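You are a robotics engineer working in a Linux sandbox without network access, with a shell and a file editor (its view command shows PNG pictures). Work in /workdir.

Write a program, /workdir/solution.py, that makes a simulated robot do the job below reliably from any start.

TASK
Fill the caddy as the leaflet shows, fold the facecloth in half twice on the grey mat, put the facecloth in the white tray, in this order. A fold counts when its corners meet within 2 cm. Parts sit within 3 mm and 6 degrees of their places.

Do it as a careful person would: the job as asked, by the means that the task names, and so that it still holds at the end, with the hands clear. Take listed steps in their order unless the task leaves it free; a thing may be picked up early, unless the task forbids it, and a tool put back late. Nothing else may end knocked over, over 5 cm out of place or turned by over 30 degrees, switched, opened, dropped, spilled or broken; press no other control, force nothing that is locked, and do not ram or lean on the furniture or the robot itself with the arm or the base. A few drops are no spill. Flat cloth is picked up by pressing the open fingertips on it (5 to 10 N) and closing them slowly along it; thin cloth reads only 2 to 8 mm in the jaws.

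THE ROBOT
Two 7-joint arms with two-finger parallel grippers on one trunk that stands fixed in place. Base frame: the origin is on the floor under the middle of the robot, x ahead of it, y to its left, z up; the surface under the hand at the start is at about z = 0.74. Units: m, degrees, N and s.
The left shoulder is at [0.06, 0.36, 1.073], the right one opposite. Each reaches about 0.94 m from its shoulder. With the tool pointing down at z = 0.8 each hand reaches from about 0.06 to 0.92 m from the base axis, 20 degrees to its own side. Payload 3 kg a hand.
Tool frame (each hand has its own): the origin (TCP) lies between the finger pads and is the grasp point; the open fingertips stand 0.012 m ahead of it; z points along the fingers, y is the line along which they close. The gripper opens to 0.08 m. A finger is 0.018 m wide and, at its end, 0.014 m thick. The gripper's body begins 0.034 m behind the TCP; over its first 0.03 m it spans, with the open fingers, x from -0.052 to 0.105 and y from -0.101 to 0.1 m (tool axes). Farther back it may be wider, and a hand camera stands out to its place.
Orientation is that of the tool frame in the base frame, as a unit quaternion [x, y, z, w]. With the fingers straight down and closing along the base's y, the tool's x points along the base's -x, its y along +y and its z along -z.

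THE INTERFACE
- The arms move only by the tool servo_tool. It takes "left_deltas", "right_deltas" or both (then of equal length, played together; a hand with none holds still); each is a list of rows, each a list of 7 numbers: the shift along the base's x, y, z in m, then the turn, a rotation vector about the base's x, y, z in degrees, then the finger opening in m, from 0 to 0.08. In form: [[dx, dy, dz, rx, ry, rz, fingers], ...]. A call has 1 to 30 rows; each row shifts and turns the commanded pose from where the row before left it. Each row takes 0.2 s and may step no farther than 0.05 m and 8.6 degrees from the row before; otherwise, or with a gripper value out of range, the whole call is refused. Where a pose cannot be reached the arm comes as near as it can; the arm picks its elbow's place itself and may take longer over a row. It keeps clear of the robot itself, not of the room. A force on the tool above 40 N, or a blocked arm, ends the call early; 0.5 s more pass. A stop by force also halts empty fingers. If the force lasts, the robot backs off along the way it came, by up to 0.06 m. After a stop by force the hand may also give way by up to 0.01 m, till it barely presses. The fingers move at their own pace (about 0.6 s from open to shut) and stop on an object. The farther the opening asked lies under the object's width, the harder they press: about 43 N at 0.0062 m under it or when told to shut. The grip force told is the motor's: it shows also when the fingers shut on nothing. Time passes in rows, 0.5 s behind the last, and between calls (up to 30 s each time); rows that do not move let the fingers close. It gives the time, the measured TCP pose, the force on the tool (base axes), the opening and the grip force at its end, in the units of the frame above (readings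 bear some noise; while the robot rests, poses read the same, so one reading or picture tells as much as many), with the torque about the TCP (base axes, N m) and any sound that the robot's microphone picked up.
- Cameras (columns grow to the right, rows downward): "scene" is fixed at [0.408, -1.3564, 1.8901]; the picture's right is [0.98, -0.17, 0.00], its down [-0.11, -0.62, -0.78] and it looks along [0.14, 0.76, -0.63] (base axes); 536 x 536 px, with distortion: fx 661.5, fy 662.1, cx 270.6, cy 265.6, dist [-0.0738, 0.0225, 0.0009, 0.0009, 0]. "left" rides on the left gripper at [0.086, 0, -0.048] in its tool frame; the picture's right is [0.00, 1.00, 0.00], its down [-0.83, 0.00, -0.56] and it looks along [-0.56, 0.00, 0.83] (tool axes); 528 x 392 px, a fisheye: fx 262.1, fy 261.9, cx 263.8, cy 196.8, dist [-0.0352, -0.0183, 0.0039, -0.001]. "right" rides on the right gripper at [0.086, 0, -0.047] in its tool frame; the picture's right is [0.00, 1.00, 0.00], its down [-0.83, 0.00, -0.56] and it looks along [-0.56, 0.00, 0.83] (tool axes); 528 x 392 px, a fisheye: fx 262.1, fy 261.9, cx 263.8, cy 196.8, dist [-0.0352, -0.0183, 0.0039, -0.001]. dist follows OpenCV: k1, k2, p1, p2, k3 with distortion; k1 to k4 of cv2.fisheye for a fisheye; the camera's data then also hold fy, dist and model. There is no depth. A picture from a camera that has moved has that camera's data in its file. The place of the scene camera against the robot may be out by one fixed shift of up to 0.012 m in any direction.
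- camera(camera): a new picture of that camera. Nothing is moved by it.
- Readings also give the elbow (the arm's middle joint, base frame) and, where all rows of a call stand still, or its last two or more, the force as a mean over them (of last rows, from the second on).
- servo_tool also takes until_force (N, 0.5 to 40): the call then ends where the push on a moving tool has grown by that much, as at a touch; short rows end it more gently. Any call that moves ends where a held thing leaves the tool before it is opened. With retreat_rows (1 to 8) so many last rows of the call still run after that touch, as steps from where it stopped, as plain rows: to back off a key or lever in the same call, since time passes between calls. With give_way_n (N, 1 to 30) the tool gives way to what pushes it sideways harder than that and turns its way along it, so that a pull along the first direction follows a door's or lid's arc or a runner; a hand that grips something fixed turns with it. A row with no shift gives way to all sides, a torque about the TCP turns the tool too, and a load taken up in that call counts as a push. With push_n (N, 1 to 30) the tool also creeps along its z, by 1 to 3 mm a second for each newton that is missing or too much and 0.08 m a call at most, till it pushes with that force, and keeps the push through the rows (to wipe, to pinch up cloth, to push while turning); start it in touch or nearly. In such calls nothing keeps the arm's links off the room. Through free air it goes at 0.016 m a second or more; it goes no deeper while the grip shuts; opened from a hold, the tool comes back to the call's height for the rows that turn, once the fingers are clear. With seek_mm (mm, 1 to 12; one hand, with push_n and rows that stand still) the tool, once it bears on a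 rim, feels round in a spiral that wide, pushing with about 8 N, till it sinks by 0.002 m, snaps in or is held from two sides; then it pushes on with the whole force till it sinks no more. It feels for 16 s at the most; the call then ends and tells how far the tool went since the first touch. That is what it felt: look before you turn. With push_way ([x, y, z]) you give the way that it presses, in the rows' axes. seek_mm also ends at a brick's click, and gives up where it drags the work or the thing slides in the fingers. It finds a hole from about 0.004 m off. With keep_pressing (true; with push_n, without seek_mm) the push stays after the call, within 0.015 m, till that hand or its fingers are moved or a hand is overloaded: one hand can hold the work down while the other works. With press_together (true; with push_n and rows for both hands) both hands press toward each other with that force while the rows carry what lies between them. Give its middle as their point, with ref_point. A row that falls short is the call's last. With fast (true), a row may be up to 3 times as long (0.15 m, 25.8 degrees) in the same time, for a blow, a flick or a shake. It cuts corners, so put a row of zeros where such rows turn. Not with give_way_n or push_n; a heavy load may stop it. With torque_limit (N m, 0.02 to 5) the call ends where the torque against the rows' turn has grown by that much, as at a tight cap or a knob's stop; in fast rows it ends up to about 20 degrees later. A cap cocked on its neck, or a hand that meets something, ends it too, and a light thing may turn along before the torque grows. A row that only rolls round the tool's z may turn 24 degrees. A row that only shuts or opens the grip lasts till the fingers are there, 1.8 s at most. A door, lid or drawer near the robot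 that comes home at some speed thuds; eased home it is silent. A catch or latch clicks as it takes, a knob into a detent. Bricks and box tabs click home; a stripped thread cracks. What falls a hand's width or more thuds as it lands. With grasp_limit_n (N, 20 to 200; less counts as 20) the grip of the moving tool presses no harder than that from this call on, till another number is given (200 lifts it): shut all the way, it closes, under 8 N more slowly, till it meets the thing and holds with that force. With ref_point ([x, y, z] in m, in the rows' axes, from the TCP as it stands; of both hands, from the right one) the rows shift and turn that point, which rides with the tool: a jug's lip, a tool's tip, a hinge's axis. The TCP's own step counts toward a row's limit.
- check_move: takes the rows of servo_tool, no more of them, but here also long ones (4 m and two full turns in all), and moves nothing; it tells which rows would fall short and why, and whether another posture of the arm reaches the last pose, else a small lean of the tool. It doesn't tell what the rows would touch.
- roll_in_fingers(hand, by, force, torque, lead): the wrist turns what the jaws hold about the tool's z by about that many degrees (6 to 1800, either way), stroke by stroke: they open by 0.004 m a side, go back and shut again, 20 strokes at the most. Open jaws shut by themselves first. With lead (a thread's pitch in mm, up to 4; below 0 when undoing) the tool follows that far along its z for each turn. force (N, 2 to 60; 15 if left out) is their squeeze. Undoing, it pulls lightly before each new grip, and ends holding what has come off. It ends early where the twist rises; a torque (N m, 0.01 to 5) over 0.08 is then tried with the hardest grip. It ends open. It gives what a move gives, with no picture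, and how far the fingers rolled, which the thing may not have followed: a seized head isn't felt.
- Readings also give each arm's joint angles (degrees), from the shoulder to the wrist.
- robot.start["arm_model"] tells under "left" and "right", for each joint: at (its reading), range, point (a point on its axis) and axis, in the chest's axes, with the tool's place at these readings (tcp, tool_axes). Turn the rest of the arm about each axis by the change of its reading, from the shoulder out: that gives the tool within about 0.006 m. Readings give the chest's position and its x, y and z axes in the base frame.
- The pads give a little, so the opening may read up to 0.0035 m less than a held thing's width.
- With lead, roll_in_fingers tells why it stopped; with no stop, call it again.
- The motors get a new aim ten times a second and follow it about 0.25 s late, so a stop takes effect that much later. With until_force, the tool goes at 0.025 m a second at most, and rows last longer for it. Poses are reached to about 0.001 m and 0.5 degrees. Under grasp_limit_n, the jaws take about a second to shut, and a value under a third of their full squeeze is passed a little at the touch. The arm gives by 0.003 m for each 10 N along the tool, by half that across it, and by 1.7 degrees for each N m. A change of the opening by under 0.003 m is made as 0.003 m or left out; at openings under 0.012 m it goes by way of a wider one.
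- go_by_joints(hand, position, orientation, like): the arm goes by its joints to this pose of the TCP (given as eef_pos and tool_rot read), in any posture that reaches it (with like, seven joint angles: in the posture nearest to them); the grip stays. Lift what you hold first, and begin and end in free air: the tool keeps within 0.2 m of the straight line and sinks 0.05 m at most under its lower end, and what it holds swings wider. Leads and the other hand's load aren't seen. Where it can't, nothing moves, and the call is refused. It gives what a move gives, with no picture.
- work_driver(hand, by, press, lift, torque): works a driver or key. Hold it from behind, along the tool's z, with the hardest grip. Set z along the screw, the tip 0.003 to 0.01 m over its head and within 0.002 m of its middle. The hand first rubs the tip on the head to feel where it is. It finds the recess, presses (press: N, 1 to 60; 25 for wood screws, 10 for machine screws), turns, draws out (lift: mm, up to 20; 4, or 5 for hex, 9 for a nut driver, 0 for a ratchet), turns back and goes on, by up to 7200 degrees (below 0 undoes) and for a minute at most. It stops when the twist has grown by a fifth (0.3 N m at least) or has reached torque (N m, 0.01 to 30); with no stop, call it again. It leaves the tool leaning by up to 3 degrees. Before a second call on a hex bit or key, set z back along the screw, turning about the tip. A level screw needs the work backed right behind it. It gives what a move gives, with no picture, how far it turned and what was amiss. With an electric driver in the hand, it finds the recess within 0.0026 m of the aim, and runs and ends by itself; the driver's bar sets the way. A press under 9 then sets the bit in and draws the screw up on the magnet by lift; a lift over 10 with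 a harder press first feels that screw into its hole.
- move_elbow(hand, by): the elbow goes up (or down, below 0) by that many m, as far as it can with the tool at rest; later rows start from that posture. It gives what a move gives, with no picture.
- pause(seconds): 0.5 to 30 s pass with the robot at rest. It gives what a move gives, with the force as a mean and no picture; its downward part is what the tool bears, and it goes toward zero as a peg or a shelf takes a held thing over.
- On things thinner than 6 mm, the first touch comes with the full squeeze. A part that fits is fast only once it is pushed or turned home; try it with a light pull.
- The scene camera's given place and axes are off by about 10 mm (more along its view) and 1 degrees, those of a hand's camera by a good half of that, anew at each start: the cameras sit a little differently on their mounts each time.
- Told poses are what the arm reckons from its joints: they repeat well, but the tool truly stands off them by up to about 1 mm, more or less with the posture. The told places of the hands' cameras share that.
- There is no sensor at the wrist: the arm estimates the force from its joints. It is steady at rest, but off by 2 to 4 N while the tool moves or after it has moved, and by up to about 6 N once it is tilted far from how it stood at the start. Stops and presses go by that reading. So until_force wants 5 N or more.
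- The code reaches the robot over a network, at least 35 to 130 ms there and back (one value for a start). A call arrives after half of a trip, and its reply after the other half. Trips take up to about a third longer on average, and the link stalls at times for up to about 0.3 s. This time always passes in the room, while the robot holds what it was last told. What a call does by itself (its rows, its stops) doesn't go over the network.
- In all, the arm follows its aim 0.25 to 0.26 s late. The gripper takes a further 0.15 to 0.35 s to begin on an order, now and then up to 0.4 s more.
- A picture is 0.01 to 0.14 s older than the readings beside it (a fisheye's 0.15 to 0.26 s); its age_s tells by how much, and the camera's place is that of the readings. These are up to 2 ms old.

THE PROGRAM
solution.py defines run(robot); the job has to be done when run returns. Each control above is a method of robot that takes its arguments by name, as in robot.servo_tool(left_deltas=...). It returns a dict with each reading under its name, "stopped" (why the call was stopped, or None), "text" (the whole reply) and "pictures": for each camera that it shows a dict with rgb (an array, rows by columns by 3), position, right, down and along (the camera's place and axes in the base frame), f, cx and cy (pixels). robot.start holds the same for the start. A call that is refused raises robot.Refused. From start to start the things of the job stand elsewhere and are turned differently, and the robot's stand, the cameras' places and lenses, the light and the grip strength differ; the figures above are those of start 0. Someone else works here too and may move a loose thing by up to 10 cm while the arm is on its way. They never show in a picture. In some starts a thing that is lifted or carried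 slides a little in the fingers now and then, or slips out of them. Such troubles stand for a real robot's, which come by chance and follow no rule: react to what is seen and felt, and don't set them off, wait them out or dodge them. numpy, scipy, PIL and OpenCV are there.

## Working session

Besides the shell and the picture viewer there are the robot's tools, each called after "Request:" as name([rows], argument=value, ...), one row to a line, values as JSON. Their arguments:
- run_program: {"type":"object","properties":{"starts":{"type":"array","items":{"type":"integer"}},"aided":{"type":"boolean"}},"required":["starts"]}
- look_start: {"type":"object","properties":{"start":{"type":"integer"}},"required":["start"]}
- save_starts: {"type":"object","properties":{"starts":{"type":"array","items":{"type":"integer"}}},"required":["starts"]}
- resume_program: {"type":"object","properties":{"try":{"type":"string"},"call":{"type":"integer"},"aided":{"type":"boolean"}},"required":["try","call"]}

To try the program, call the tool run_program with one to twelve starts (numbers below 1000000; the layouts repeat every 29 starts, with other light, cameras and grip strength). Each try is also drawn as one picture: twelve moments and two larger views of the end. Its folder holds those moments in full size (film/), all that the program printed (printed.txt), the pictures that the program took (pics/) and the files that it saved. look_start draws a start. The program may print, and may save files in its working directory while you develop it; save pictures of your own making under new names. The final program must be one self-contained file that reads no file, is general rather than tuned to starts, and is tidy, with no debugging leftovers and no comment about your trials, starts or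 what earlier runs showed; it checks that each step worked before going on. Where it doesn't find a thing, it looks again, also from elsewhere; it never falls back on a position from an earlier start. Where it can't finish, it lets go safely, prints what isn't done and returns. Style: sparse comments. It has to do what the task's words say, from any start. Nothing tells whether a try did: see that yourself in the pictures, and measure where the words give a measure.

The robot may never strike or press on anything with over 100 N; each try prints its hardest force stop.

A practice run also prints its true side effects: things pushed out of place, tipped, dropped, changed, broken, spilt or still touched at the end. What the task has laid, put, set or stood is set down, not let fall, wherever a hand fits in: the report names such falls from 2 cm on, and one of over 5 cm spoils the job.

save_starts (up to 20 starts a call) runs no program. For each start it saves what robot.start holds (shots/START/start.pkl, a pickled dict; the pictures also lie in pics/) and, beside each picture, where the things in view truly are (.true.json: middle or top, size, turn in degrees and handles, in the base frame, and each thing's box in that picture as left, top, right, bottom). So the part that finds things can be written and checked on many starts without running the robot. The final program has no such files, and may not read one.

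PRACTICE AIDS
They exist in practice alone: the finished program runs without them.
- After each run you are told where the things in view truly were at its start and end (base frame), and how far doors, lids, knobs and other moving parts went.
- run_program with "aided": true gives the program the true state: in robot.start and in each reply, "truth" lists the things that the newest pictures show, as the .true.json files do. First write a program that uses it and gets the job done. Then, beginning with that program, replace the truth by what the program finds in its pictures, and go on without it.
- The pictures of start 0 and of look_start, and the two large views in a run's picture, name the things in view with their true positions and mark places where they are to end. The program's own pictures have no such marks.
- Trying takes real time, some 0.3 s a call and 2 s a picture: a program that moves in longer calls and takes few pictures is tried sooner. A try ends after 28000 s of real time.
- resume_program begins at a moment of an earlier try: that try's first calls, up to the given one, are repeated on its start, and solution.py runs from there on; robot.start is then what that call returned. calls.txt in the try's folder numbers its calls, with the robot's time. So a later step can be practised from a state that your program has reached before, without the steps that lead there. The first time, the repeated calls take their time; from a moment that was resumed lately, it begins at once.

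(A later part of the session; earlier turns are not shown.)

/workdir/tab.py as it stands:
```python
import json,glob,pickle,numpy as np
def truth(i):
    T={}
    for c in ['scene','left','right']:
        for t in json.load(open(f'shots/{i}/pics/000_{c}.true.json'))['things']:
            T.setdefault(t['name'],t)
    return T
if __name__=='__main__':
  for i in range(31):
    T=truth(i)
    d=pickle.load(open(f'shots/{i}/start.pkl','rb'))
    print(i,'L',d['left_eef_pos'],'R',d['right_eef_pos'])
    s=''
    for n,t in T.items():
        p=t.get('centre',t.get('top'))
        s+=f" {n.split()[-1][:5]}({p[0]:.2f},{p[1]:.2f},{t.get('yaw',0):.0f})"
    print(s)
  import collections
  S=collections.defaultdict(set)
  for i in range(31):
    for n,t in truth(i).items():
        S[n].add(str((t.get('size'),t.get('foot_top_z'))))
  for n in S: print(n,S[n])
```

Request:
run_program(starts=[3001,413,409,425,411,415,422,3007,3010,423,431,3008], aided=true)

```text
start 3001: the program ran to its end; ended at 228 s after 98 calls; force stops 0; side effects: none; picture: runs/106_start3001/film.png
truly, at the start (base frame, m): manicure caddy middle [0.82, 0.175, 0.752], turned -93.0 degrees; hand mist bottle middle [0.655, 0.064, 0.783], turned -158.0 degrees; cotton pad jar middle [0.716, 0.367, 0.765], turned -76.0 degrees; buffer block middle [0.652, 0.151, 0.782], turned -165.0 degrees; hand balm tub middle [0.641, 0.231, 0.766], turned -68.0 degrees; finger bowl middle [0.56, 0.382, 0.757], turned -40.0 degrees; cuticle oil dropper middle [0.583, 0.189, 0.775], turned -34.0 degrees; scrubbing brush middle [0.574, 0.106, 0.752], turned -91.0 degrees; wooden jar lid middle [0.655, -0.453, 0.753], turned -117.0 degrees; facecloth middle [0.706, -0.186, 0.743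], its own corners [[0.537, -0.055, 0.743], [0.584, -0.352, 0.743], [0.865, -0.313, 0.743], [0.818, -0.016, 0.744]], 100% lying open; grey mat top [0.695, -0.16, 0.74], turned -90.0 degrees; tray top [0.832, -0.497, 0.744], turned -96.0 degrees
truly, at the end (base frame, m): manicure caddy middle [0.82, 0.175, 0.752], turned -93.0 degrees; hand mist bottle middle [0.655, 0.064, 0.783], turned -158.0 degrees; cotton pad jar middle [0.716, 0.367, 0.765], turned -76.0 degrees; buffer block middle [0.652, 0.151, 0.782], turned -165.0 degrees; hand balm tub middle [0.641, 0.231, 0.766], turned -68.0 degrees; finger bowl middle [0.56, 0.382, 0.757], turned -40.0 degrees; cuticle oil dropper middle [0.583, 0.189, 0.775], turned -34.0 degrees; scrubbing brush middle [0.574, 0.106, 0.752], turned -91.0 degrees; wooden jar lid middle [0.655, -0.453, 0.753], turned -117.0 degrees; facecloth middle [0.835, -0.497, 0.756], its own corners [[0.748, -0.552, 0.753], [0.745, -0.541, 0.761], [0.756, -0.539, 0.765], [0.756, -0.545, 0.747]], 27% lying open; grey mat top [0.695, -0.16, 0.74], turned -90.0 degrees; tray top [0.832, -0.497, 0.744], turned -96.0 degrees; white tray middle [0.832, -0.497, 0.755], turned -96.0 degrees

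start 413: the program ran to its end; ended at 224 s after 110 calls; force stops 0; side effects: none; picture: runs/106_start413/film.png
truly, at the start (base frame, m): manicure caddy middle [0.803, 0.163, 0.752], turned 81.0 degrees; hand mist bottle middle [0.731, 0.386, 0.783], turned -117.0 degrees; cotton pad jar middle [0.666, 0.211, 0.765], turned 91.0 degrees; buffer block middle [0.659, 0.341, 0.782], turned -15.0 degrees; hand balm tub middle [0.634, 0.101, 0.766], turned 119.0 degrees; finger bowl middle [0.569, 0.308, 0.757], turned 112.0 degrees; cuticle oil dropper middle [0.639, 0.275, 0.775], turned -141.0 degrees; scrubbing brush middle [0.569, 0.164, 0.752], turned -78.0 degrees; wooden jar lid middle [0.664, -0.465, 0.753], turned 122.0 degrees; facecloth middle [0.719, -0.202, 0.743], its own corners [[0.572, -0.046, 0.743], [0.573, -0.347, 0.743], [0.856, -0.352, 0.743], [0.856, -0.051, 0.744]], 100% lying open; grey mat top [0.695, -0.16, 0.74], turned -90.0 degrees; tray top [0.84, -0.488, 0.744], turned -106.0 degrees
truly, at the end (base frame, m): manicure caddy middle [0.803, 0.163, 0.752], turned 81.0 degrees; hand mist bottle middle [0.731, 0.386, 0.783], turned -117.0 degrees; cotton pad jar middle [0.666, 0.211, 0.765], turned 91.0 degrees; buffer block middle [0.659, 0.341, 0.782], turned -15.0 degrees; hand balm tub middle [0.634, 0.101, 0.766], turned 119.0 degrees; finger bowl middle [0.569, 0.308, 0.757], turned 112.0 degrees; cuticle oil dropper middle [0.639, 0.275, 0.775], turned -141.0 degrees; scrubbing brush middle [0.569, 0.164, 0.752], turned -78.0 degrees; wooden jar lid middle [0.664, -0.465, 0.753], turned 122.0 degrees; facecloth middle [0.536, -0.04, 0.747], its own corners [[0.476, -0.111, 0.715], [0.469, -0.107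, 0.722], [0.474, -0.104, 0.74], [0.483, -0.1, 0.712]], 26% lying open; grey mat top [0.695, -0.16, 0.74], turned -90.0 degrees; tray top [0.84, -0.488, 0.744], turned -106.0 degrees; white tray middle [0.84, -0.488, 0.755], turned -106.0 degrees

start 409: the program ran to its end; ended at 241 s after 98 calls; force stops 0; side effects: none; picture: runs/106_start409/film.png
truly, at the start (base frame, m): manicure caddy middle [0.776, 0.211, 0.752], turned -96.0 degrees; hand mist bottle middle [0.568, 0.383, 0.783], turned 156.0 degrees; cotton pad jar middle [0.571, 0.227, 0.765], turned 38.0 degrees; buffer block middle [0.747, 0.382, 0.782], turned 96.0 degrees; hand balm tub middle [0.645, 0.261, 0.766], turned 168.0 degrees; finger bowl middle [0.561, 0.314, 0.757], turned -100.0 degrees; cuticle oil dropper middle [0.657, 0.135, 0.775], turned 173.0 degrees; scrubbing brush middle [0.562, 0.109, 0.752], turned -53.0 degrees; wooden jar lid middle [0.581, -0.396, 0.753], turned -5.0 degrees; facecloth middle [0.739, -0.105, 0.743], its own corners [[0.591, 0.05, 0.743], [0.594, -0.252, 0.743], [0.878, -0.254, 0.743], [0.874, 0.047, 0.744]], 100% lying open; grey mat top [0.695, -0.11, 0.74], turned -90.0 degrees; tray top [0.822, -0.437, 0.744], turned -79.0 degrees; white tray middle [0.822, -0.437, 0.755], turned -79.0 degrees
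truly, at the end (base frame, m): manicure caddy middle [0.776, 0.211, 0.752], turned -96.0 degrees; hand mist bottle middle [0.568, 0.383, 0.783], turned 156.0 degrees; cotton pad jar middle [0.571, 0.227, 0.765], turned 38.0 degrees; buffer block middle [0.747, 0.382, 0.782], turned 96.0 degrees; hand balm tub middle [0.645, 0.261, 0.766], turned 168.0 degrees; finger bowl middle [0.561, 0.314, 0.757], turned -100.0 degrees; cuticle oil dropper middle [0.657, 0.135, 0.775], turned 173.0 degrees; scrubbing brush middle [0.562, 0.109, 0.752], turned -53.0 degrees; wooden jar lid middle [0.581, -0.396, 0.753], turned -5.0 degrees; facecloth middle [0.824, -0.439, 0.756], its own corners [[0.755, -0.52, 0.752], [0.757, -0.511, 0.761], [0.768, -0.507, 0.765], [0.765, -0.512, 0.747]], 28% lying open; grey mat top [0.695, -0.11, 0.74], turned -90.0 degrees; tray top [0.822, -0.437, 0.744], turned -79.0 degrees; white tray middle [0.822, -0.437, 0.755], turned -79.0 degrees

start 425: the program ran to its end; ended at 226 s after 98 calls; force stops 0; side effects: none; picture: runs/106_start425/film.png
truly, at the start (base frame, m): manicure caddy middle [0.801, 0.151, 0.752], turned -94.0 degrees; hand mist bottle middle [0.829, 0.358, 0.783], turned 142.0 degrees; cotton pad jar middle [0.59, 0.208, 0.765], turned -98.0 degrees; buffer block middle [0.675, 0.191, 0.782], turned -67.0 degrees; hand balm tub middle [0.643, 0.285, 0.766], turned -86.0 degrees; finger bowl middle [0.515, 0.296, 0.757], turned 120.0 degrees; cuticle oil dropper middle [0.714, 0.328, 0.775], turned 121.0 degrees; scrubbing brush middle [0.621, 0.051, 0.752], turned -73.0 degrees; wooden jar lid middle [0.615, -0.397, 0.753], turned 50.0 degrees; facecloth middle [0.713, -0.152, 0.743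], its own corners [[0.592, 0.024, 0.743], [0.547, -0.273, 0.743], [0.826, -0.321, 0.743], [0.87, -0.023, 0.744]], 100% lying open; grey mat top [0.695, -0.16, 0.74], turned -90.0 degrees; tray top [0.792, -0.474, 0.744], turned -102.0 degrees; white tray middle [0.792, -0.474, 0.755], turned -102.0 degrees
truly, at the end (base frame, m): manicure caddy middle [0.801, 0.151, 0.752], turned -94.0 degrees; hand mist bottle middle [0.829, 0.358, 0.783], turned 142.0 degrees; cotton pad jar middle [0.59, 0.208, 0.765], turned -98.0 degrees; buffer block middle [0.675, 0.191, 0.782], turned -67.0 degrees; hand balm tub middle [0.643, 0.285, 0.766], turned -86.0 degrees; finger bowl middle [0.515, 0.296, 0.757], turned 120.0 degrees; cuticle oil dropper middle [0.714, 0.328, 0.775], turned 121.0 degrees; scrubbing brush middle [0.616, 0.064, 0.752], turned -83.0 degrees; wooden jar lid middle [0.615, -0.397, 0.753], turned 50.0 degrees; facecloth middle [0.79, -0.476, 0.756], its own corners [[0.693, -0.519, 0.752], [0.699, -0.511, 0.761], [0.71, -0.515, 0.765], [0.705, -0.517, 0.747]], 28% lying open; grey mat top [0.695, -0.16, 0.74], turned -90.0 degrees; tray top [0.792, -0.474, 0.744], turned -102.0 degrees; white tray middle [0.792, -0.474, 0.755], turned -102.0 degrees

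start 411: the program ran to its end; ended at 230 s after 98 calls; force stops 0; side effects: none; picture: runs/106_start411/film.png
truly, at the start (base frame, m): manicure caddy middle [0.818, 0.366, 0.752], turned -85.0 degrees; hand mist bottle middle [0.643, 0.298, 0.783], turned 116.0 degrees; cotton pad jar middle [0.635, 0.431, 0.765], turned -77.0 degrees; buffer block middle [0.594, 0.527, 0.782], turned -106.0 degrees; hand balm tub middle [0.557, 0.369, 0.766], turned -144.0 degrees; finger bowl middle [0.58, 0.612, 0.757], turned 117.0 degrees; cuticle oil dropper middle [0.561, 0.285, 0.775], turned 55.0 degrees; scrubbing brush middle [0.808, 0.573, 0.752], turned -81.0 degrees; wooden jar lid middle [0.584, -0.189, 0.753], turned -175.0 degrees; facecloth middle [0.741, 0.045, 0.743], its own corners [[0.599, 0.205, 0.743], [0.59, -0.096, 0.743], [0.873, -0.11, 0.743], [0.882, 0.191, 0.744]], 100% lying open; grey mat top [0.695, 0.04, 0.74], turned -90.0 degrees; tray top [0.77, -0.32, 0.744], turned -68.0 degrees; white tray middle [0.77, -0.32, 0.755], turned -68.0 degrees
truly, at the end (base frame, m): manicure caddy middle [0.818, 0.366, 0.752], turned -85.0 degrees; hand mist bottle middle [0.643, 0.298, 0.783], turned 116.0 degrees; cotton pad jar middle [0.635, 0.431, 0.765], turned -77.0 degrees; buffer block middle [0.594, 0.527, 0.782], turned -106.0 degrees; hand balm tub middle [0.557, 0.369, 0.766], turned -144.0 degrees; finger bowl middle [0.58, 0.612, 0.757], turned 117.0 degrees; cuticle oil dropper middle [0.561, 0.285, 0.775], turned 55.0 degrees; scrubbing brush middle [0.808, 0.573, 0.752], turned -81.0 degrees; wooden jar lid middle [0.584, -0.189, 0.753], turned -175.0 degrees; facecloth middle [0.772, -0.323, 0.756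], its own corners [[0.718, -0.414, 0.753], [0.72, -0.409, 0.761], [0.732, -0.403, 0.765], [0.724, -0.405, 0.747]], 28% lying open; grey mat top [0.695, 0.04, 0.74], turned -90.0 degrees; tray top [0.77, -0.32, 0.744], turned -68.0 degrees; white tray middle [0.77, -0.32, 0.755], turned -68.0 degrees

start 415: the program ran to its end; ended at 228 s after 98 calls; force stops 0; side effects: none; picture: runs/106_start415/film.png
truly, at the start (base frame, m): manicure caddy middle [0.823, 0.326, 0.752], turned 90.0 degrees; hand mist bottle middle [0.581, 0.398, 0.783], turned 177.0 degrees; cotton pad jar middle [0.674, 0.418, 0.765], turned -111.0 degrees; buffer block middle [0.714, 0.274, 0.782], turned 125.0 degrees; hand balm tub middle [0.787, 0.144, 0.766], turned -58.0 degrees; finger bowl middle [0.676, 0.145, 0.757], turned 105.0 degrees; cuticle oil dropper middle [0.591, 0.186, 0.775], turned -161.0 degrees; scrubbing brush middle [0.592, 0.309, 0.752], turned 111.0 degrees; wooden jar lid middle [0.555, -0.436, 0.753], turned -141.0 degrees; facecloth middle [0.734, -0.079, 0.743], its own corners [[0.598, 0.086, 0.743], [0.578, -0.214, 0.743], [0.861, -0.238, 0.743], [0.88, 0.062, 0.744]], 100% lying open; grey mat top [0.695, -0.06, 0.74], turned -90.0 degrees; tray top [0.739, -0.363, 0.744], turned -74.0 degrees
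truly, at the end (base frame, m): manicure caddy middle [0.823, 0.326, 0.752], turned 90.0 degrees; hand mist bottle middle [0.581, 0.398, 0.783], turned 177.0 degrees; cotton pad jar middle [0.674, 0.418, 0.765], turned -111.0 degrees; buffer block middle [0.714, 0.274, 0.782], turned 125.0 degrees; hand balm tub middle [0.787, 0.144, 0.766], turned -58.0 degrees; finger bowl middle [0.676, 0.145, 0.757], turned 105.0 degrees; cuticle oil dropper middle [0.591, 0.186, 0.775], turned -161.0 degrees; scrubbing brush middle [0.592, 0.309, 0.752], turned 111.0 degrees; wooden jar lid middle [0.555, -0.436, 0.753], turned -141.0 degrees; facecloth middle [0.743, -0.367, 0.756], its own corners [[0.677, -0.45, 0.753], [0.68, -0.444, 0.761], [0.69, -0.441, 0.766], [0.684, -0.441, 0.747]], 27% lying open; grey mat top [0.695, -0.06, 0.74], turned -90.0 degrees; tray top [0.739, -0.363, 0.744], turned -74.0 degrees; white tray middle [0.739, -0.363, 0.755], turned -74.0 degrees

start 422: the program ran to its end; ended at 229 s after 98 calls; force stops 0; side effects: none; picture: runs/106_start422/film.png
truly, at the start (base frame, m): manicure caddy middle [0.752, 0.221, 0.752], turned 92.0 degrees; hand mist bottle middle [0.841, 0.385, 0.783], turned 78.0 degrees; cotton pad jar middle [0.812, 0.491, 0.765], turned -120.0 degrees; buffer block middle [0.749, 0.4, 0.782], turned 4.0 degrees; hand balm tub middle [0.564, 0.354, 0.766], turned 49.0 degrees; finger bowl middle [0.578, 0.503, 0.757], turned -29.0 degrees; cuticle oil dropper middle [0.62, 0.294, 0.775], turned -128.0 degrees; scrubbing brush middle [0.598, 0.151, 0.752], turned 126.0 degrees; wooden jar lid middle [0.593, -0.416, 0.753], turned -78.0 degrees; facecloth middle [0.707, -0.082, 0.743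], its own corners [[0.543, 0.056, 0.743], [0.579, -0.243, 0.743], [0.861, -0.215, 0.743], [0.826, 0.083, 0.744]], 100% lying open; grey mat top [0.695, -0.06, 0.74], turned -90.0 degrees; tray top [0.788, -0.383, 0.744], turned -72.0 degrees; white tray middle [0.788, -0.383, 0.755], turned -72.0 degrees
truly, at the end (base frame, m): manicure caddy middle [0.752, 0.221, 0.752], turned 92.0 degrees; hand mist bottle middle [0.841, 0.385, 0.783], turned 78.0 degrees; cotton pad jar middle [0.812, 0.491, 0.765], turned -120.0 degrees; buffer block middle [0.749, 0.4, 0.782], turned 4.0 degrees; hand balm tub middle [0.564, 0.354, 0.766], turned 49.0 degrees; finger bowl middle [0.578, 0.503, 0.757], turned -29.0 degrees; cuticle oil dropper middle [0.62, 0.294, 0.775], turned -128.0 degrees; scrubbing brush middle [0.598, 0.151, 0.752], turned 126.0 degrees; wooden jar lid middle [0.593, -0.416, 0.753], turned -78.0 degrees; facecloth middle [0.787, -0.386, 0.756], its own corners [[0.728, -0.473, 0.753], [0.729, -0.468, 0.761], [0.74, -0.464, 0.765], [0.731, -0.463, 0.747]], 27% lying open; grey mat top [0.695, -0.06, 0.74], turned -90.0 degrees; tray top [0.788, -0.383, 0.744], turned -72.0 degrees; white tray middle [0.788, -0.383, 0.755], turned -72.0 degrees

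start 3007: the program ran to its end; ended at 224 s after 98 calls; force stops 0; side effects: none; picture: runs/106_start3007/film.png
truly, at the start (base frame, m): manicure caddy middle [0.846, 0.371, 0.752], turned 89.0 degrees; hand mist bottle middle [0.745, 0.457, 0.783], turned -81.0 degrees; cotton pad jar middle [0.789, 0.578, 0.765], turned 2.0 degrees; buffer block middle [0.651, 0.233, 0.782], turned -4.0 degrees; hand balm tub middle [0.715, 0.239, 0.766], turned -69.0 degrees; finger bowl middle [0.62, 0.525, 0.757], turned 3.0 degrees; cuticle oil dropper middle [0.676, 0.429, 0.775], turned 143.0 degrees; scrubbing brush middle [0.673, 0.369, 0.752], turned 167.0 degrees; wooden jar lid middle [0.614, -0.297, 0.753], turned -117.0 degrees; facecloth middle [0.769, 0.021, 0.743], its own corners [[0.63, 0.184, 0.743], [0.615, -0.117, 0.743], [0.898, -0.136, 0.743], [0.913, 0.164, 0.744]], 100% lying open; grey mat top [0.745, 0.04, 0.74], turned -90.0 degrees; tray top [0.787, -0.31, 0.744], turned -93.0 degrees
truly, at the end (base frame, m): manicure caddy middle [0.846, 0.371, 0.752], turned 89.0 degrees; hand mist bottle middle [0.745, 0.457, 0.783], turned -81.0 degrees; cotton pad jar middle [0.789, 0.578, 0.765], turned 2.0 degrees; buffer block middle [0.651, 0.233, 0.782], turned -4.0 degrees; hand balm tub middle [0.715, 0.239, 0.766], turned -69.0 degrees; finger bowl middle [0.62, 0.525, 0.757], turned 3.0 degrees; cuticle oil dropper middle [0.676, 0.429, 0.775], turned 143.0 degrees; scrubbing brush middle [0.673, 0.369, 0.752], turned 167.0 degrees; wooden jar lid middle [0.614, -0.297, 0.753], turned -117.0 degrees; facecloth middle [0.786, -0.313, 0.756], its own corners [[0.7, -0.371, 0.753], [0.697, -0.362, 0.761], [0.708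, -0.363, 0.765], [0.71, -0.363, 0.747]], 28% lying open; grey mat top [0.745, 0.04, 0.74], turned -90.0 degrees; tray top [0.787, -0.31, 0.744], turned -93.0 degrees; white tray middle [0.787, -0.31, 0.755], turned -93.0 degrees

start 3010: the program ran to its end; ended at 225 s after 98 calls; force stops 0; side effects: none; picture: runs/106_start3010/film.png
truly, at the start (base frame, m): manicure caddy middle [0.792, 0.383, 0.752], turned -93.0 degrees; hand mist bottle middle [0.63, 0.521, 0.783], turned 171.0 degrees; cotton pad jar middle [0.652, 0.334, 0.765], turned -125.0 degrees; buffer block middle [0.659, 0.246, 0.782], turned -154.0 degrees; hand balm tub middle [0.665, 0.435, 0.766], turned 70.0 degrees; finger bowl middle [0.722, 0.555, 0.757], turned -92.0 degrees; cuticle oil dropper middle [0.56, 0.239, 0.775], turned 11.0 degrees; scrubbing brush middle [0.565, 0.346, 0.752], turned 65.0 degrees; wooden jar lid middle [0.611, -0.345, 0.753], turned -136.0 degrees; facecloth middle [0.733, 0.01, 0.743], its own corners [[0.574, 0.154, 0.743], [0.599, -0.146, 0.743], [0.882, -0.129, 0.743], [0.857, 0.171, 0.744]], 100% lying open; grey mat top [0.695, 0.04, 0.74], turned -90.0 degrees; tray top [0.809, -0.289, 0.744], turned -118.0 degrees
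truly, at the end (base frame, m): manicure caddy middle [0.792, 0.383, 0.752], turned -93.0 degrees; hand mist bottle middle [0.63, 0.521, 0.783], turned 171.0 degrees; cotton pad jar middle [0.652, 0.334, 0.765], turned -125.0 degrees; buffer block middle [0.659, 0.246, 0.782], turned -154.0 degrees; hand balm tub middle [0.665, 0.435, 0.766], turned 70.0 degrees; finger bowl middle [0.722, 0.555, 0.757], turned -92.0 degrees; cuticle oil dropper middle [0.56, 0.239, 0.775], turned 11.0 degrees; scrubbing brush middle [0.565, 0.346, 0.752], turned 65.0 degrees; wooden jar lid middle [0.611, -0.345, 0.753], turned -136.0 degrees; facecloth middle [0.799, -0.287, 0.756], its own corners [[0.698, -0.323, 0.753], [0.706, -0.32, 0.761], [0.719, -0.325, 0.765], [0.706, -0.315, 0.747]], 28% lying open; grey mat top [0.695, 0.04, 0.74], turned -90.0 degrees; tray top [0.809, -0.289, 0.744], turned -118.0 degrees; white tray middle [0.809, -0.289, 0.755], turned -118.0 degrees

start 423: the program ran to its end; ended at 223 s after 99 calls; force stops 0; side effects: none; picture: runs/106_start423/film.png
truly, at the start (base frame, m): manicure caddy middle [0.835, 0.34, 0.752], turned -87.0 degrees; hand mist bottle middle [0.665, 0.371, 0.783], turned -71.0 degrees; cotton pad jar middle [0.675, 0.274, 0.765], turned -107.0 degrees; buffer block middle [0.804, 0.542, 0.782], turned 50.0 degrees; hand balm tub middle [0.689, 0.184, 0.766], turned -1.0 degrees; finger bowl middle [0.66, 0.518, 0.757], turned 9.0 degrees; cuticle oil dropper middle [0.766, 0.18, 0.775], turned -162.0 degrees; scrubbing brush middle [0.608, 0.403, 0.752], turned 86.0 degrees; wooden jar lid middle [0.663, -0.336, 0.753], turned -51.0 degrees; facecloth middle [0.773, -0.036, 0.743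], its own corners [[0.626, 0.12, 0.743], [0.626, -0.181, 0.743], [0.91, -0.187, 0.743], [0.91, 0.114, 0.744]], 100% lying open; grey mat top [0.745, -0.01, 0.74], turned -90.0 degrees; tray top [0.857, -0.311, 0.744], turned -95.0 degrees; white tray middle [0.857, -0.311, 0.755], turned -95.0 degrees
truly, at the end (base frame, m): manicure caddy middle [0.835, 0.34, 0.752], turned -87.0 degrees; hand mist bottle middle [0.665, 0.371, 0.783], turned -71.0 degrees; cotton pad jar middle [0.675, 0.274, 0.765], turned -107.0 degrees; buffer block middle [0.804, 0.542, 0.782], turned 50.0 degrees; hand balm tub middle [0.689, 0.184, 0.766], turned -1.0 degrees; finger bowl middle [0.66, 0.518, 0.757], turned 9.0 degrees; cuticle oil dropper middle [0.766, 0.18, 0.775], turned -162.0 degrees; scrubbing brush middle [0.608, 0.403, 0.752], turned 86.0 degrees; wooden jar lid middle [0.663, -0.336, 0.753], turned -51.0 degrees; facecloth middle [0.856, -0.312, 0.756], its own corners [[0.763, -0.365, 0.753], [0.767, -0.355, 0.761], [0.78, -0.356, 0.766], [0.775, -0.362, 0.747]], 28% lying open; grey mat top [0.745, -0.01, 0.74], turned -90.0 degrees; tray top [0.857, -0.311, 0.744], turned -95.0 degrees; white tray middle [0.857, -0.311, 0.755], turned -95.0 degrees

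start 431: the program ran to its end; ended at 232 s after 98 calls; force stops 0; side effects: none; picture: runs/106_start431/film.png
truly, at the start (base frame, m): manicure caddy middle [0.776, 0.332, 0.752], turned -97.0 degrees; hand mist bottle middle [0.64, 0.391, 0.783], turned 154.0 degrees; cotton pad jar middle [0.832, 0.083, 0.765], turned 73.0 degrees; buffer block middle [0.632, 0.154, 0.782], turned 178.0 degrees; hand balm tub middle [0.56, 0.09, 0.766], turned -67.0 degrees; finger bowl middle [0.567, 0.406, 0.757], turned 118.0 degrees; cuticle oil dropper middle [0.582, 0.29, 0.775], turned 141.0 degrees; scrubbing brush middle [0.586, 0.219, 0.752], turned -179.0 degrees; wooden jar lid middle [0.539, -0.348, 0.753], turned -177.0 degrees; facecloth middle [0.675, -0.118, 0.743], its own corners [[0.522, 0.032, 0.743], [0.535, -0.269, 0.743], [0.819, -0.262, 0.743], [0.805, 0.038, 0.744]], 100% lying open; grey mat top [0.695, -0.11, 0.74], turned -90.0 degrees; tray top [0.731, -0.43, 0.744], turned -77.0 degrees; white tray middle [0.731, -0.43, 0.755], turned -77.0 degrees
truly, at the end (base frame, m): manicure caddy middle [0.776, 0.332, 0.752], turned -97.0 degrees; hand mist bottle middle [0.64, 0.391, 0.783], turned 154.0 degrees; cotton pad jar middle [0.832, 0.083, 0.765], turned 73.0 degrees; buffer block middle [0.632, 0.154, 0.782], turned 178.0 degrees; hand balm tub middle [0.56, 0.09, 0.766], turned -67.0 degrees; finger bowl middle [0.567, 0.406, 0.757], turned 118.0 degrees; cuticle oil dropper middle [0.582, 0.29, 0.775], turned 141.0 degrees; scrubbing brush middle [0.586, 0.219, 0.752], turned -179.0 degrees; wooden jar lid middle [0.539, -0.348, 0.753], turned -177.0 degrees; facecloth middle [0.731, -0.431, 0.756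], its own corners [[0.661, -0.511, 0.753], [0.663, -0.499, 0.761], [0.673, -0.497, 0.766], [0.67, -0.503, 0.747]], 28% lying open; grey mat top [0.695, -0.11, 0.74], turned -90.0 degrees; tray top [0.731, -0.43, 0.744], turned -77.0 degrees; white tray middle [0.731, -0.43, 0.755], turned -77.0 degrees

start 3008: the program ran to its end; ended at 228 s after 98 calls; force stops 0; side effects: none; picture: runs/106_start3008/film.png
truly, at the start (base frame, m): manicure caddy middle [0.806, 0.32, 0.752], turned -99.0 degrees; hand mist bottle middle [0.563, 0.36, 0.783], turned 103.0 degrees; cotton pad jar middle [0.687, 0.5, 0.765], turned -40.0 degrees; buffer block middle [0.649, 0.417, 0.782], turned -33.0 degrees; hand balm tub middle [0.652, 0.201, 0.766], turned 165.0 degrees; finger bowl middle [0.56, 0.437, 0.757], turned 159.0 degrees; cuticle oil dropper middle [0.667, 0.256, 0.775], turned 149.0 degrees; scrubbing brush middle [0.666, 0.36, 0.752], turned 4.0 degrees; wooden jar lid middle [0.56, -0.293, 0.753], turned 117.0 degrees; facecloth middle [0.706, 0.012, 0.743], its own corners [[0.557, 0.166, 0.743], [0.561, -0.135, 0.743], [0.845, -0.137, 0.743], [0.841, 0.164, 0.744]], 100% lying open; grey mat top [0.695, -0.01, 0.74], turned -90.0 degrees; tray top [0.741, -0.296, 0.744], turned -89.0 degrees; white tray middle [0.741, -0.296, 0.755], turned -89.0 degrees
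truly, at the end (base frame, m): manicure caddy middle [0.806, 0.32, 0.752], turned -99.0 degrees; hand mist bottle middle [0.563, 0.36, 0.783], turned 103.0 degrees; cotton pad jar middle [0.687, 0.5, 0.765], turned -40.0 degrees; buffer block middle [0.649, 0.417, 0.782], turned -33.0 degrees; hand balm tub middle [0.652, 0.201, 0.766], turned 165.0 degrees; finger bowl middle [0.56, 0.437, 0.757], turned 159.0 degrees; cuticle oil dropper middle [0.667, 0.256, 0.775], turned 149.0 degrees; scrubbing brush middle [0.666, 0.36, 0.752], turned 4.0 degrees; wooden jar lid middle [0.56, -0.293, 0.753], turned 117.0 degrees; facecloth middle [0.74, -0.3, 0.758], its own corners [[0.656, -0.359, 0.752], [0.657, -0.354, 0.76], [0.669, -0.353, 0.765], [0.664, -0.348, 0.747]], 27% lying open; grey mat top [0.695, -0.01, 0.74], turned -90.0 degrees; tray top [0.741, -0.296, 0.744], turned -89.0 degrees; white tray middle [0.741, -0.296, 0.755], turned -89.0 degrees
```

```bash
cd /workdir && R=$(ls runs | tail -1 | cut -c1-3); python3 sd.py $R; python3 fl3.py $R | sed 's/ mat.*lean/ lean/; s/ len.*depth/ depth/' | cut -c1-230
```

```text
409  L-13,3 R-5,3 L3,12 R1,5 op5.2 =(-12,3)(-9,4)(-5,-7)M12 t74 =(-11,10)(-7,14)(-4,8)M16 t68 op9.5
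    TRAY(6,2) =(-7,11)(2,8)(5,-3)M18 t73
411  L-10,4 R-4,4 L4,11 R1,5 op5.3 =(-10,5)(-10,6)(-5,-7)M13 t75 =(-9,7)(-10,13)(-7,7)M16 t70 op9.7
    TRAY(3,0) =(-7,8)(-3,5)(0,-8)M18 t73
413  L-12,3 R-4,2 L3,12 R0,5 op5.3 =(-12,3)(-9,4)(-5,-8)M13 t72 =(-10,10)(-7,15)(-2,8)M16 t69 =(-10,8)(-6,14)(-3,8)M16 t70 =(-11,9)(-7,14)(-5,9)M16 t70 =(-11,8)(-6,14)(-4,10)M16 t70 =(-11,8)(-6,14)(-4,9)M16 t70 !! TROUBLE the facecloth could not be slid to the table's edge
415  L-13,4 R-5,4 L4,12 R2,5 op5.3 =(-12,5)(-10,4)(-6,-6)M13 t72 =(-12,7)(-10,12)(-9,7)M16 t68 op10.5
    TRAY(7,1) =(-8,8)(-3,4)(-1,-6)M16 t72
422  L-14,4 R-5,2 L0,14 R1,5 op5.0 =(-14,1)(-12,3)(-8,-7)M14 t74 =(-12,6)(-11,10)(-9,3)M15 t69 op9.5
    TRAY(2,0) =(-9,5)(-5,3)(-3,-9)M15 t74
423  L-12,4 R-5,3 L3,12 R1,5 op5.0 =(-12,3)(-8,5)(-5,-5)M12 t75 =(-11,8)(-6,12)(-3,6)M14 t68 op9.5
    TRAY(3,3) =(-6,11)(5,9)(7,-3)M19 t73
425  L-11,2 R-3,2 L3,10 R0,3 op4.9 =(-10,3)(-6,4)(-5,-7)M11 t71 =(-9,7)(-4,13)(-3,7)M14 t69 op9.0
    TRAY(1,2) =(-6,11)(4,8)(4,-4)M17 t73
431  L-13,3 R-5,3 L3,12 R2,6 op4.9 =(-11,3)(-8,4)(-5,-6)M11 t73 =(-12,7)(-8,12)(-5,6)M14 t69 op9.4
    TRAY(2,4) =(-7,10)(5,7)(6,-4)M18 t73
3001  L-11,4 R-4,4 L4,11 R1,5 op5.3 =(-11,5)(-9,12)(-5,5)M15 t73 =(-10,6)(-8,14)(-6,8)M16 t71 op9.5
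    TRAY(7,4) =(-9,6)(2,12)(6,1)M15 t74
3007  L-13,3 R-3,2 L2,13 R-1,3 op5.1 =(-13,3)(-8,13)(-5,6)M15 t72 =(-12,5)(-7,15)(-7,9)M17 t72 op9.0
    TRAY(2,1) =(-10,9)(-1,13)(0,2)M13 t75
3008  L-15,3 R-4,2 L2,14 R1,5 op5.0 =(-13,3)(-9,12)(-8,1)M15 t74 =(-13,4)(-11,13)(-10,4)M17 t72 op9.2
    TRAY(2,0) =(-12,7)(-7,6)(-4,-5)M14 t82
3010  L-12,3 R-5,2 L2,12 R0,5 op5.0 =(-12,4)(-10,3)(-8,-9)M14 t75 =(-11,8)(-9,13)(-8,6)M16 t66 op10.1
    TRAY(-6,6) =(-10,4)(-5,-2)(-4,-16)M21 t74
-4.0 106_3010 L23 lean 0 yaw 1.8 depth [-15 -17] z [ 3 -1] op 5.0 nearerr -1.3 -2.4 far -0.3 moved [ 3 -1] [ 2 -1]
-3.0 106_422 L16 lean 0 yaw 3.2 depth [-15 -18] z [-5 -9] op 5.0 nearerr 0.8 0.4 far 2.8 moved [5 0] [5 0]
-2.0 106_413 L7 lean 0 yaw 1.4 depth [-17 -19] z [-2 -6] op 5.3 nearerr -0.6 1.1 far -0.8 moved [4 0] [4 0]
-1.5 106_409 L3 lean 0 yaw 0.8 depth [-14 -17] z [-4 -7] op 5.2 nearerr -0.4 -1.8 far 1.2 moved [4 0] [4 0]
-1.5 106_415 L9 lean 0 yaw 2.0 depth [-14 -18] z [-5 -8] op 5.3 nearerr 0.5 -0.3 far 1.0 moved [4 1] [4 1]
-1.5 106_425 L19 lean 0 yaw 1.4 depth [-17 -19] z [-4 -8] op 4.9 nearerr 0.4 3.3 far 0.2 moved [3 0] [3 0]
-1.0 106_411 L5 lean 0 yaw 0.3 depth [-14 -18] z [ 1 -3] op 5.3 nearerr -0.4 -3.3 far 0.5 moved [ 2 -2] [ 2 -1]
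-1.0 106_431 L25 lean 0 yaw 1.6 depth [-13 -17] z [-5 -8] op 4.9 nearerr 0.2 -0.6 far 1.5 moved [ 5 -1] [5 0]
0.0 106_423 L17 lean 0 yaw 0.1 depth [-14 -17] z [-3 -7] op 5.0 nearerr 0.2 -3.4 far 1.2 moved [4 0] [4 0]
6.0 106_3008 L21 lean 0 yaw 0.9 depth [-16 -18] z [ 3 -1] op 5.0 nearerr 0.6 -1.8 far 1.5 moved [-1  0] [-1  1]
8.5 106_3001 L14 lean 0 yaw 1.7 depth [-17 -20] z [-5 -8] op 5.3 nearerr 2.9 4.1 far 2.1 moved [0 0] [-1  0]
8.5 106_3007 L20 lean 3 yaw 1.4 depth [-17 -18] z [8 2] op 5.1 nearerr 0.6 0.0 far 0.2 moved [-10   1] [-10   1]
```

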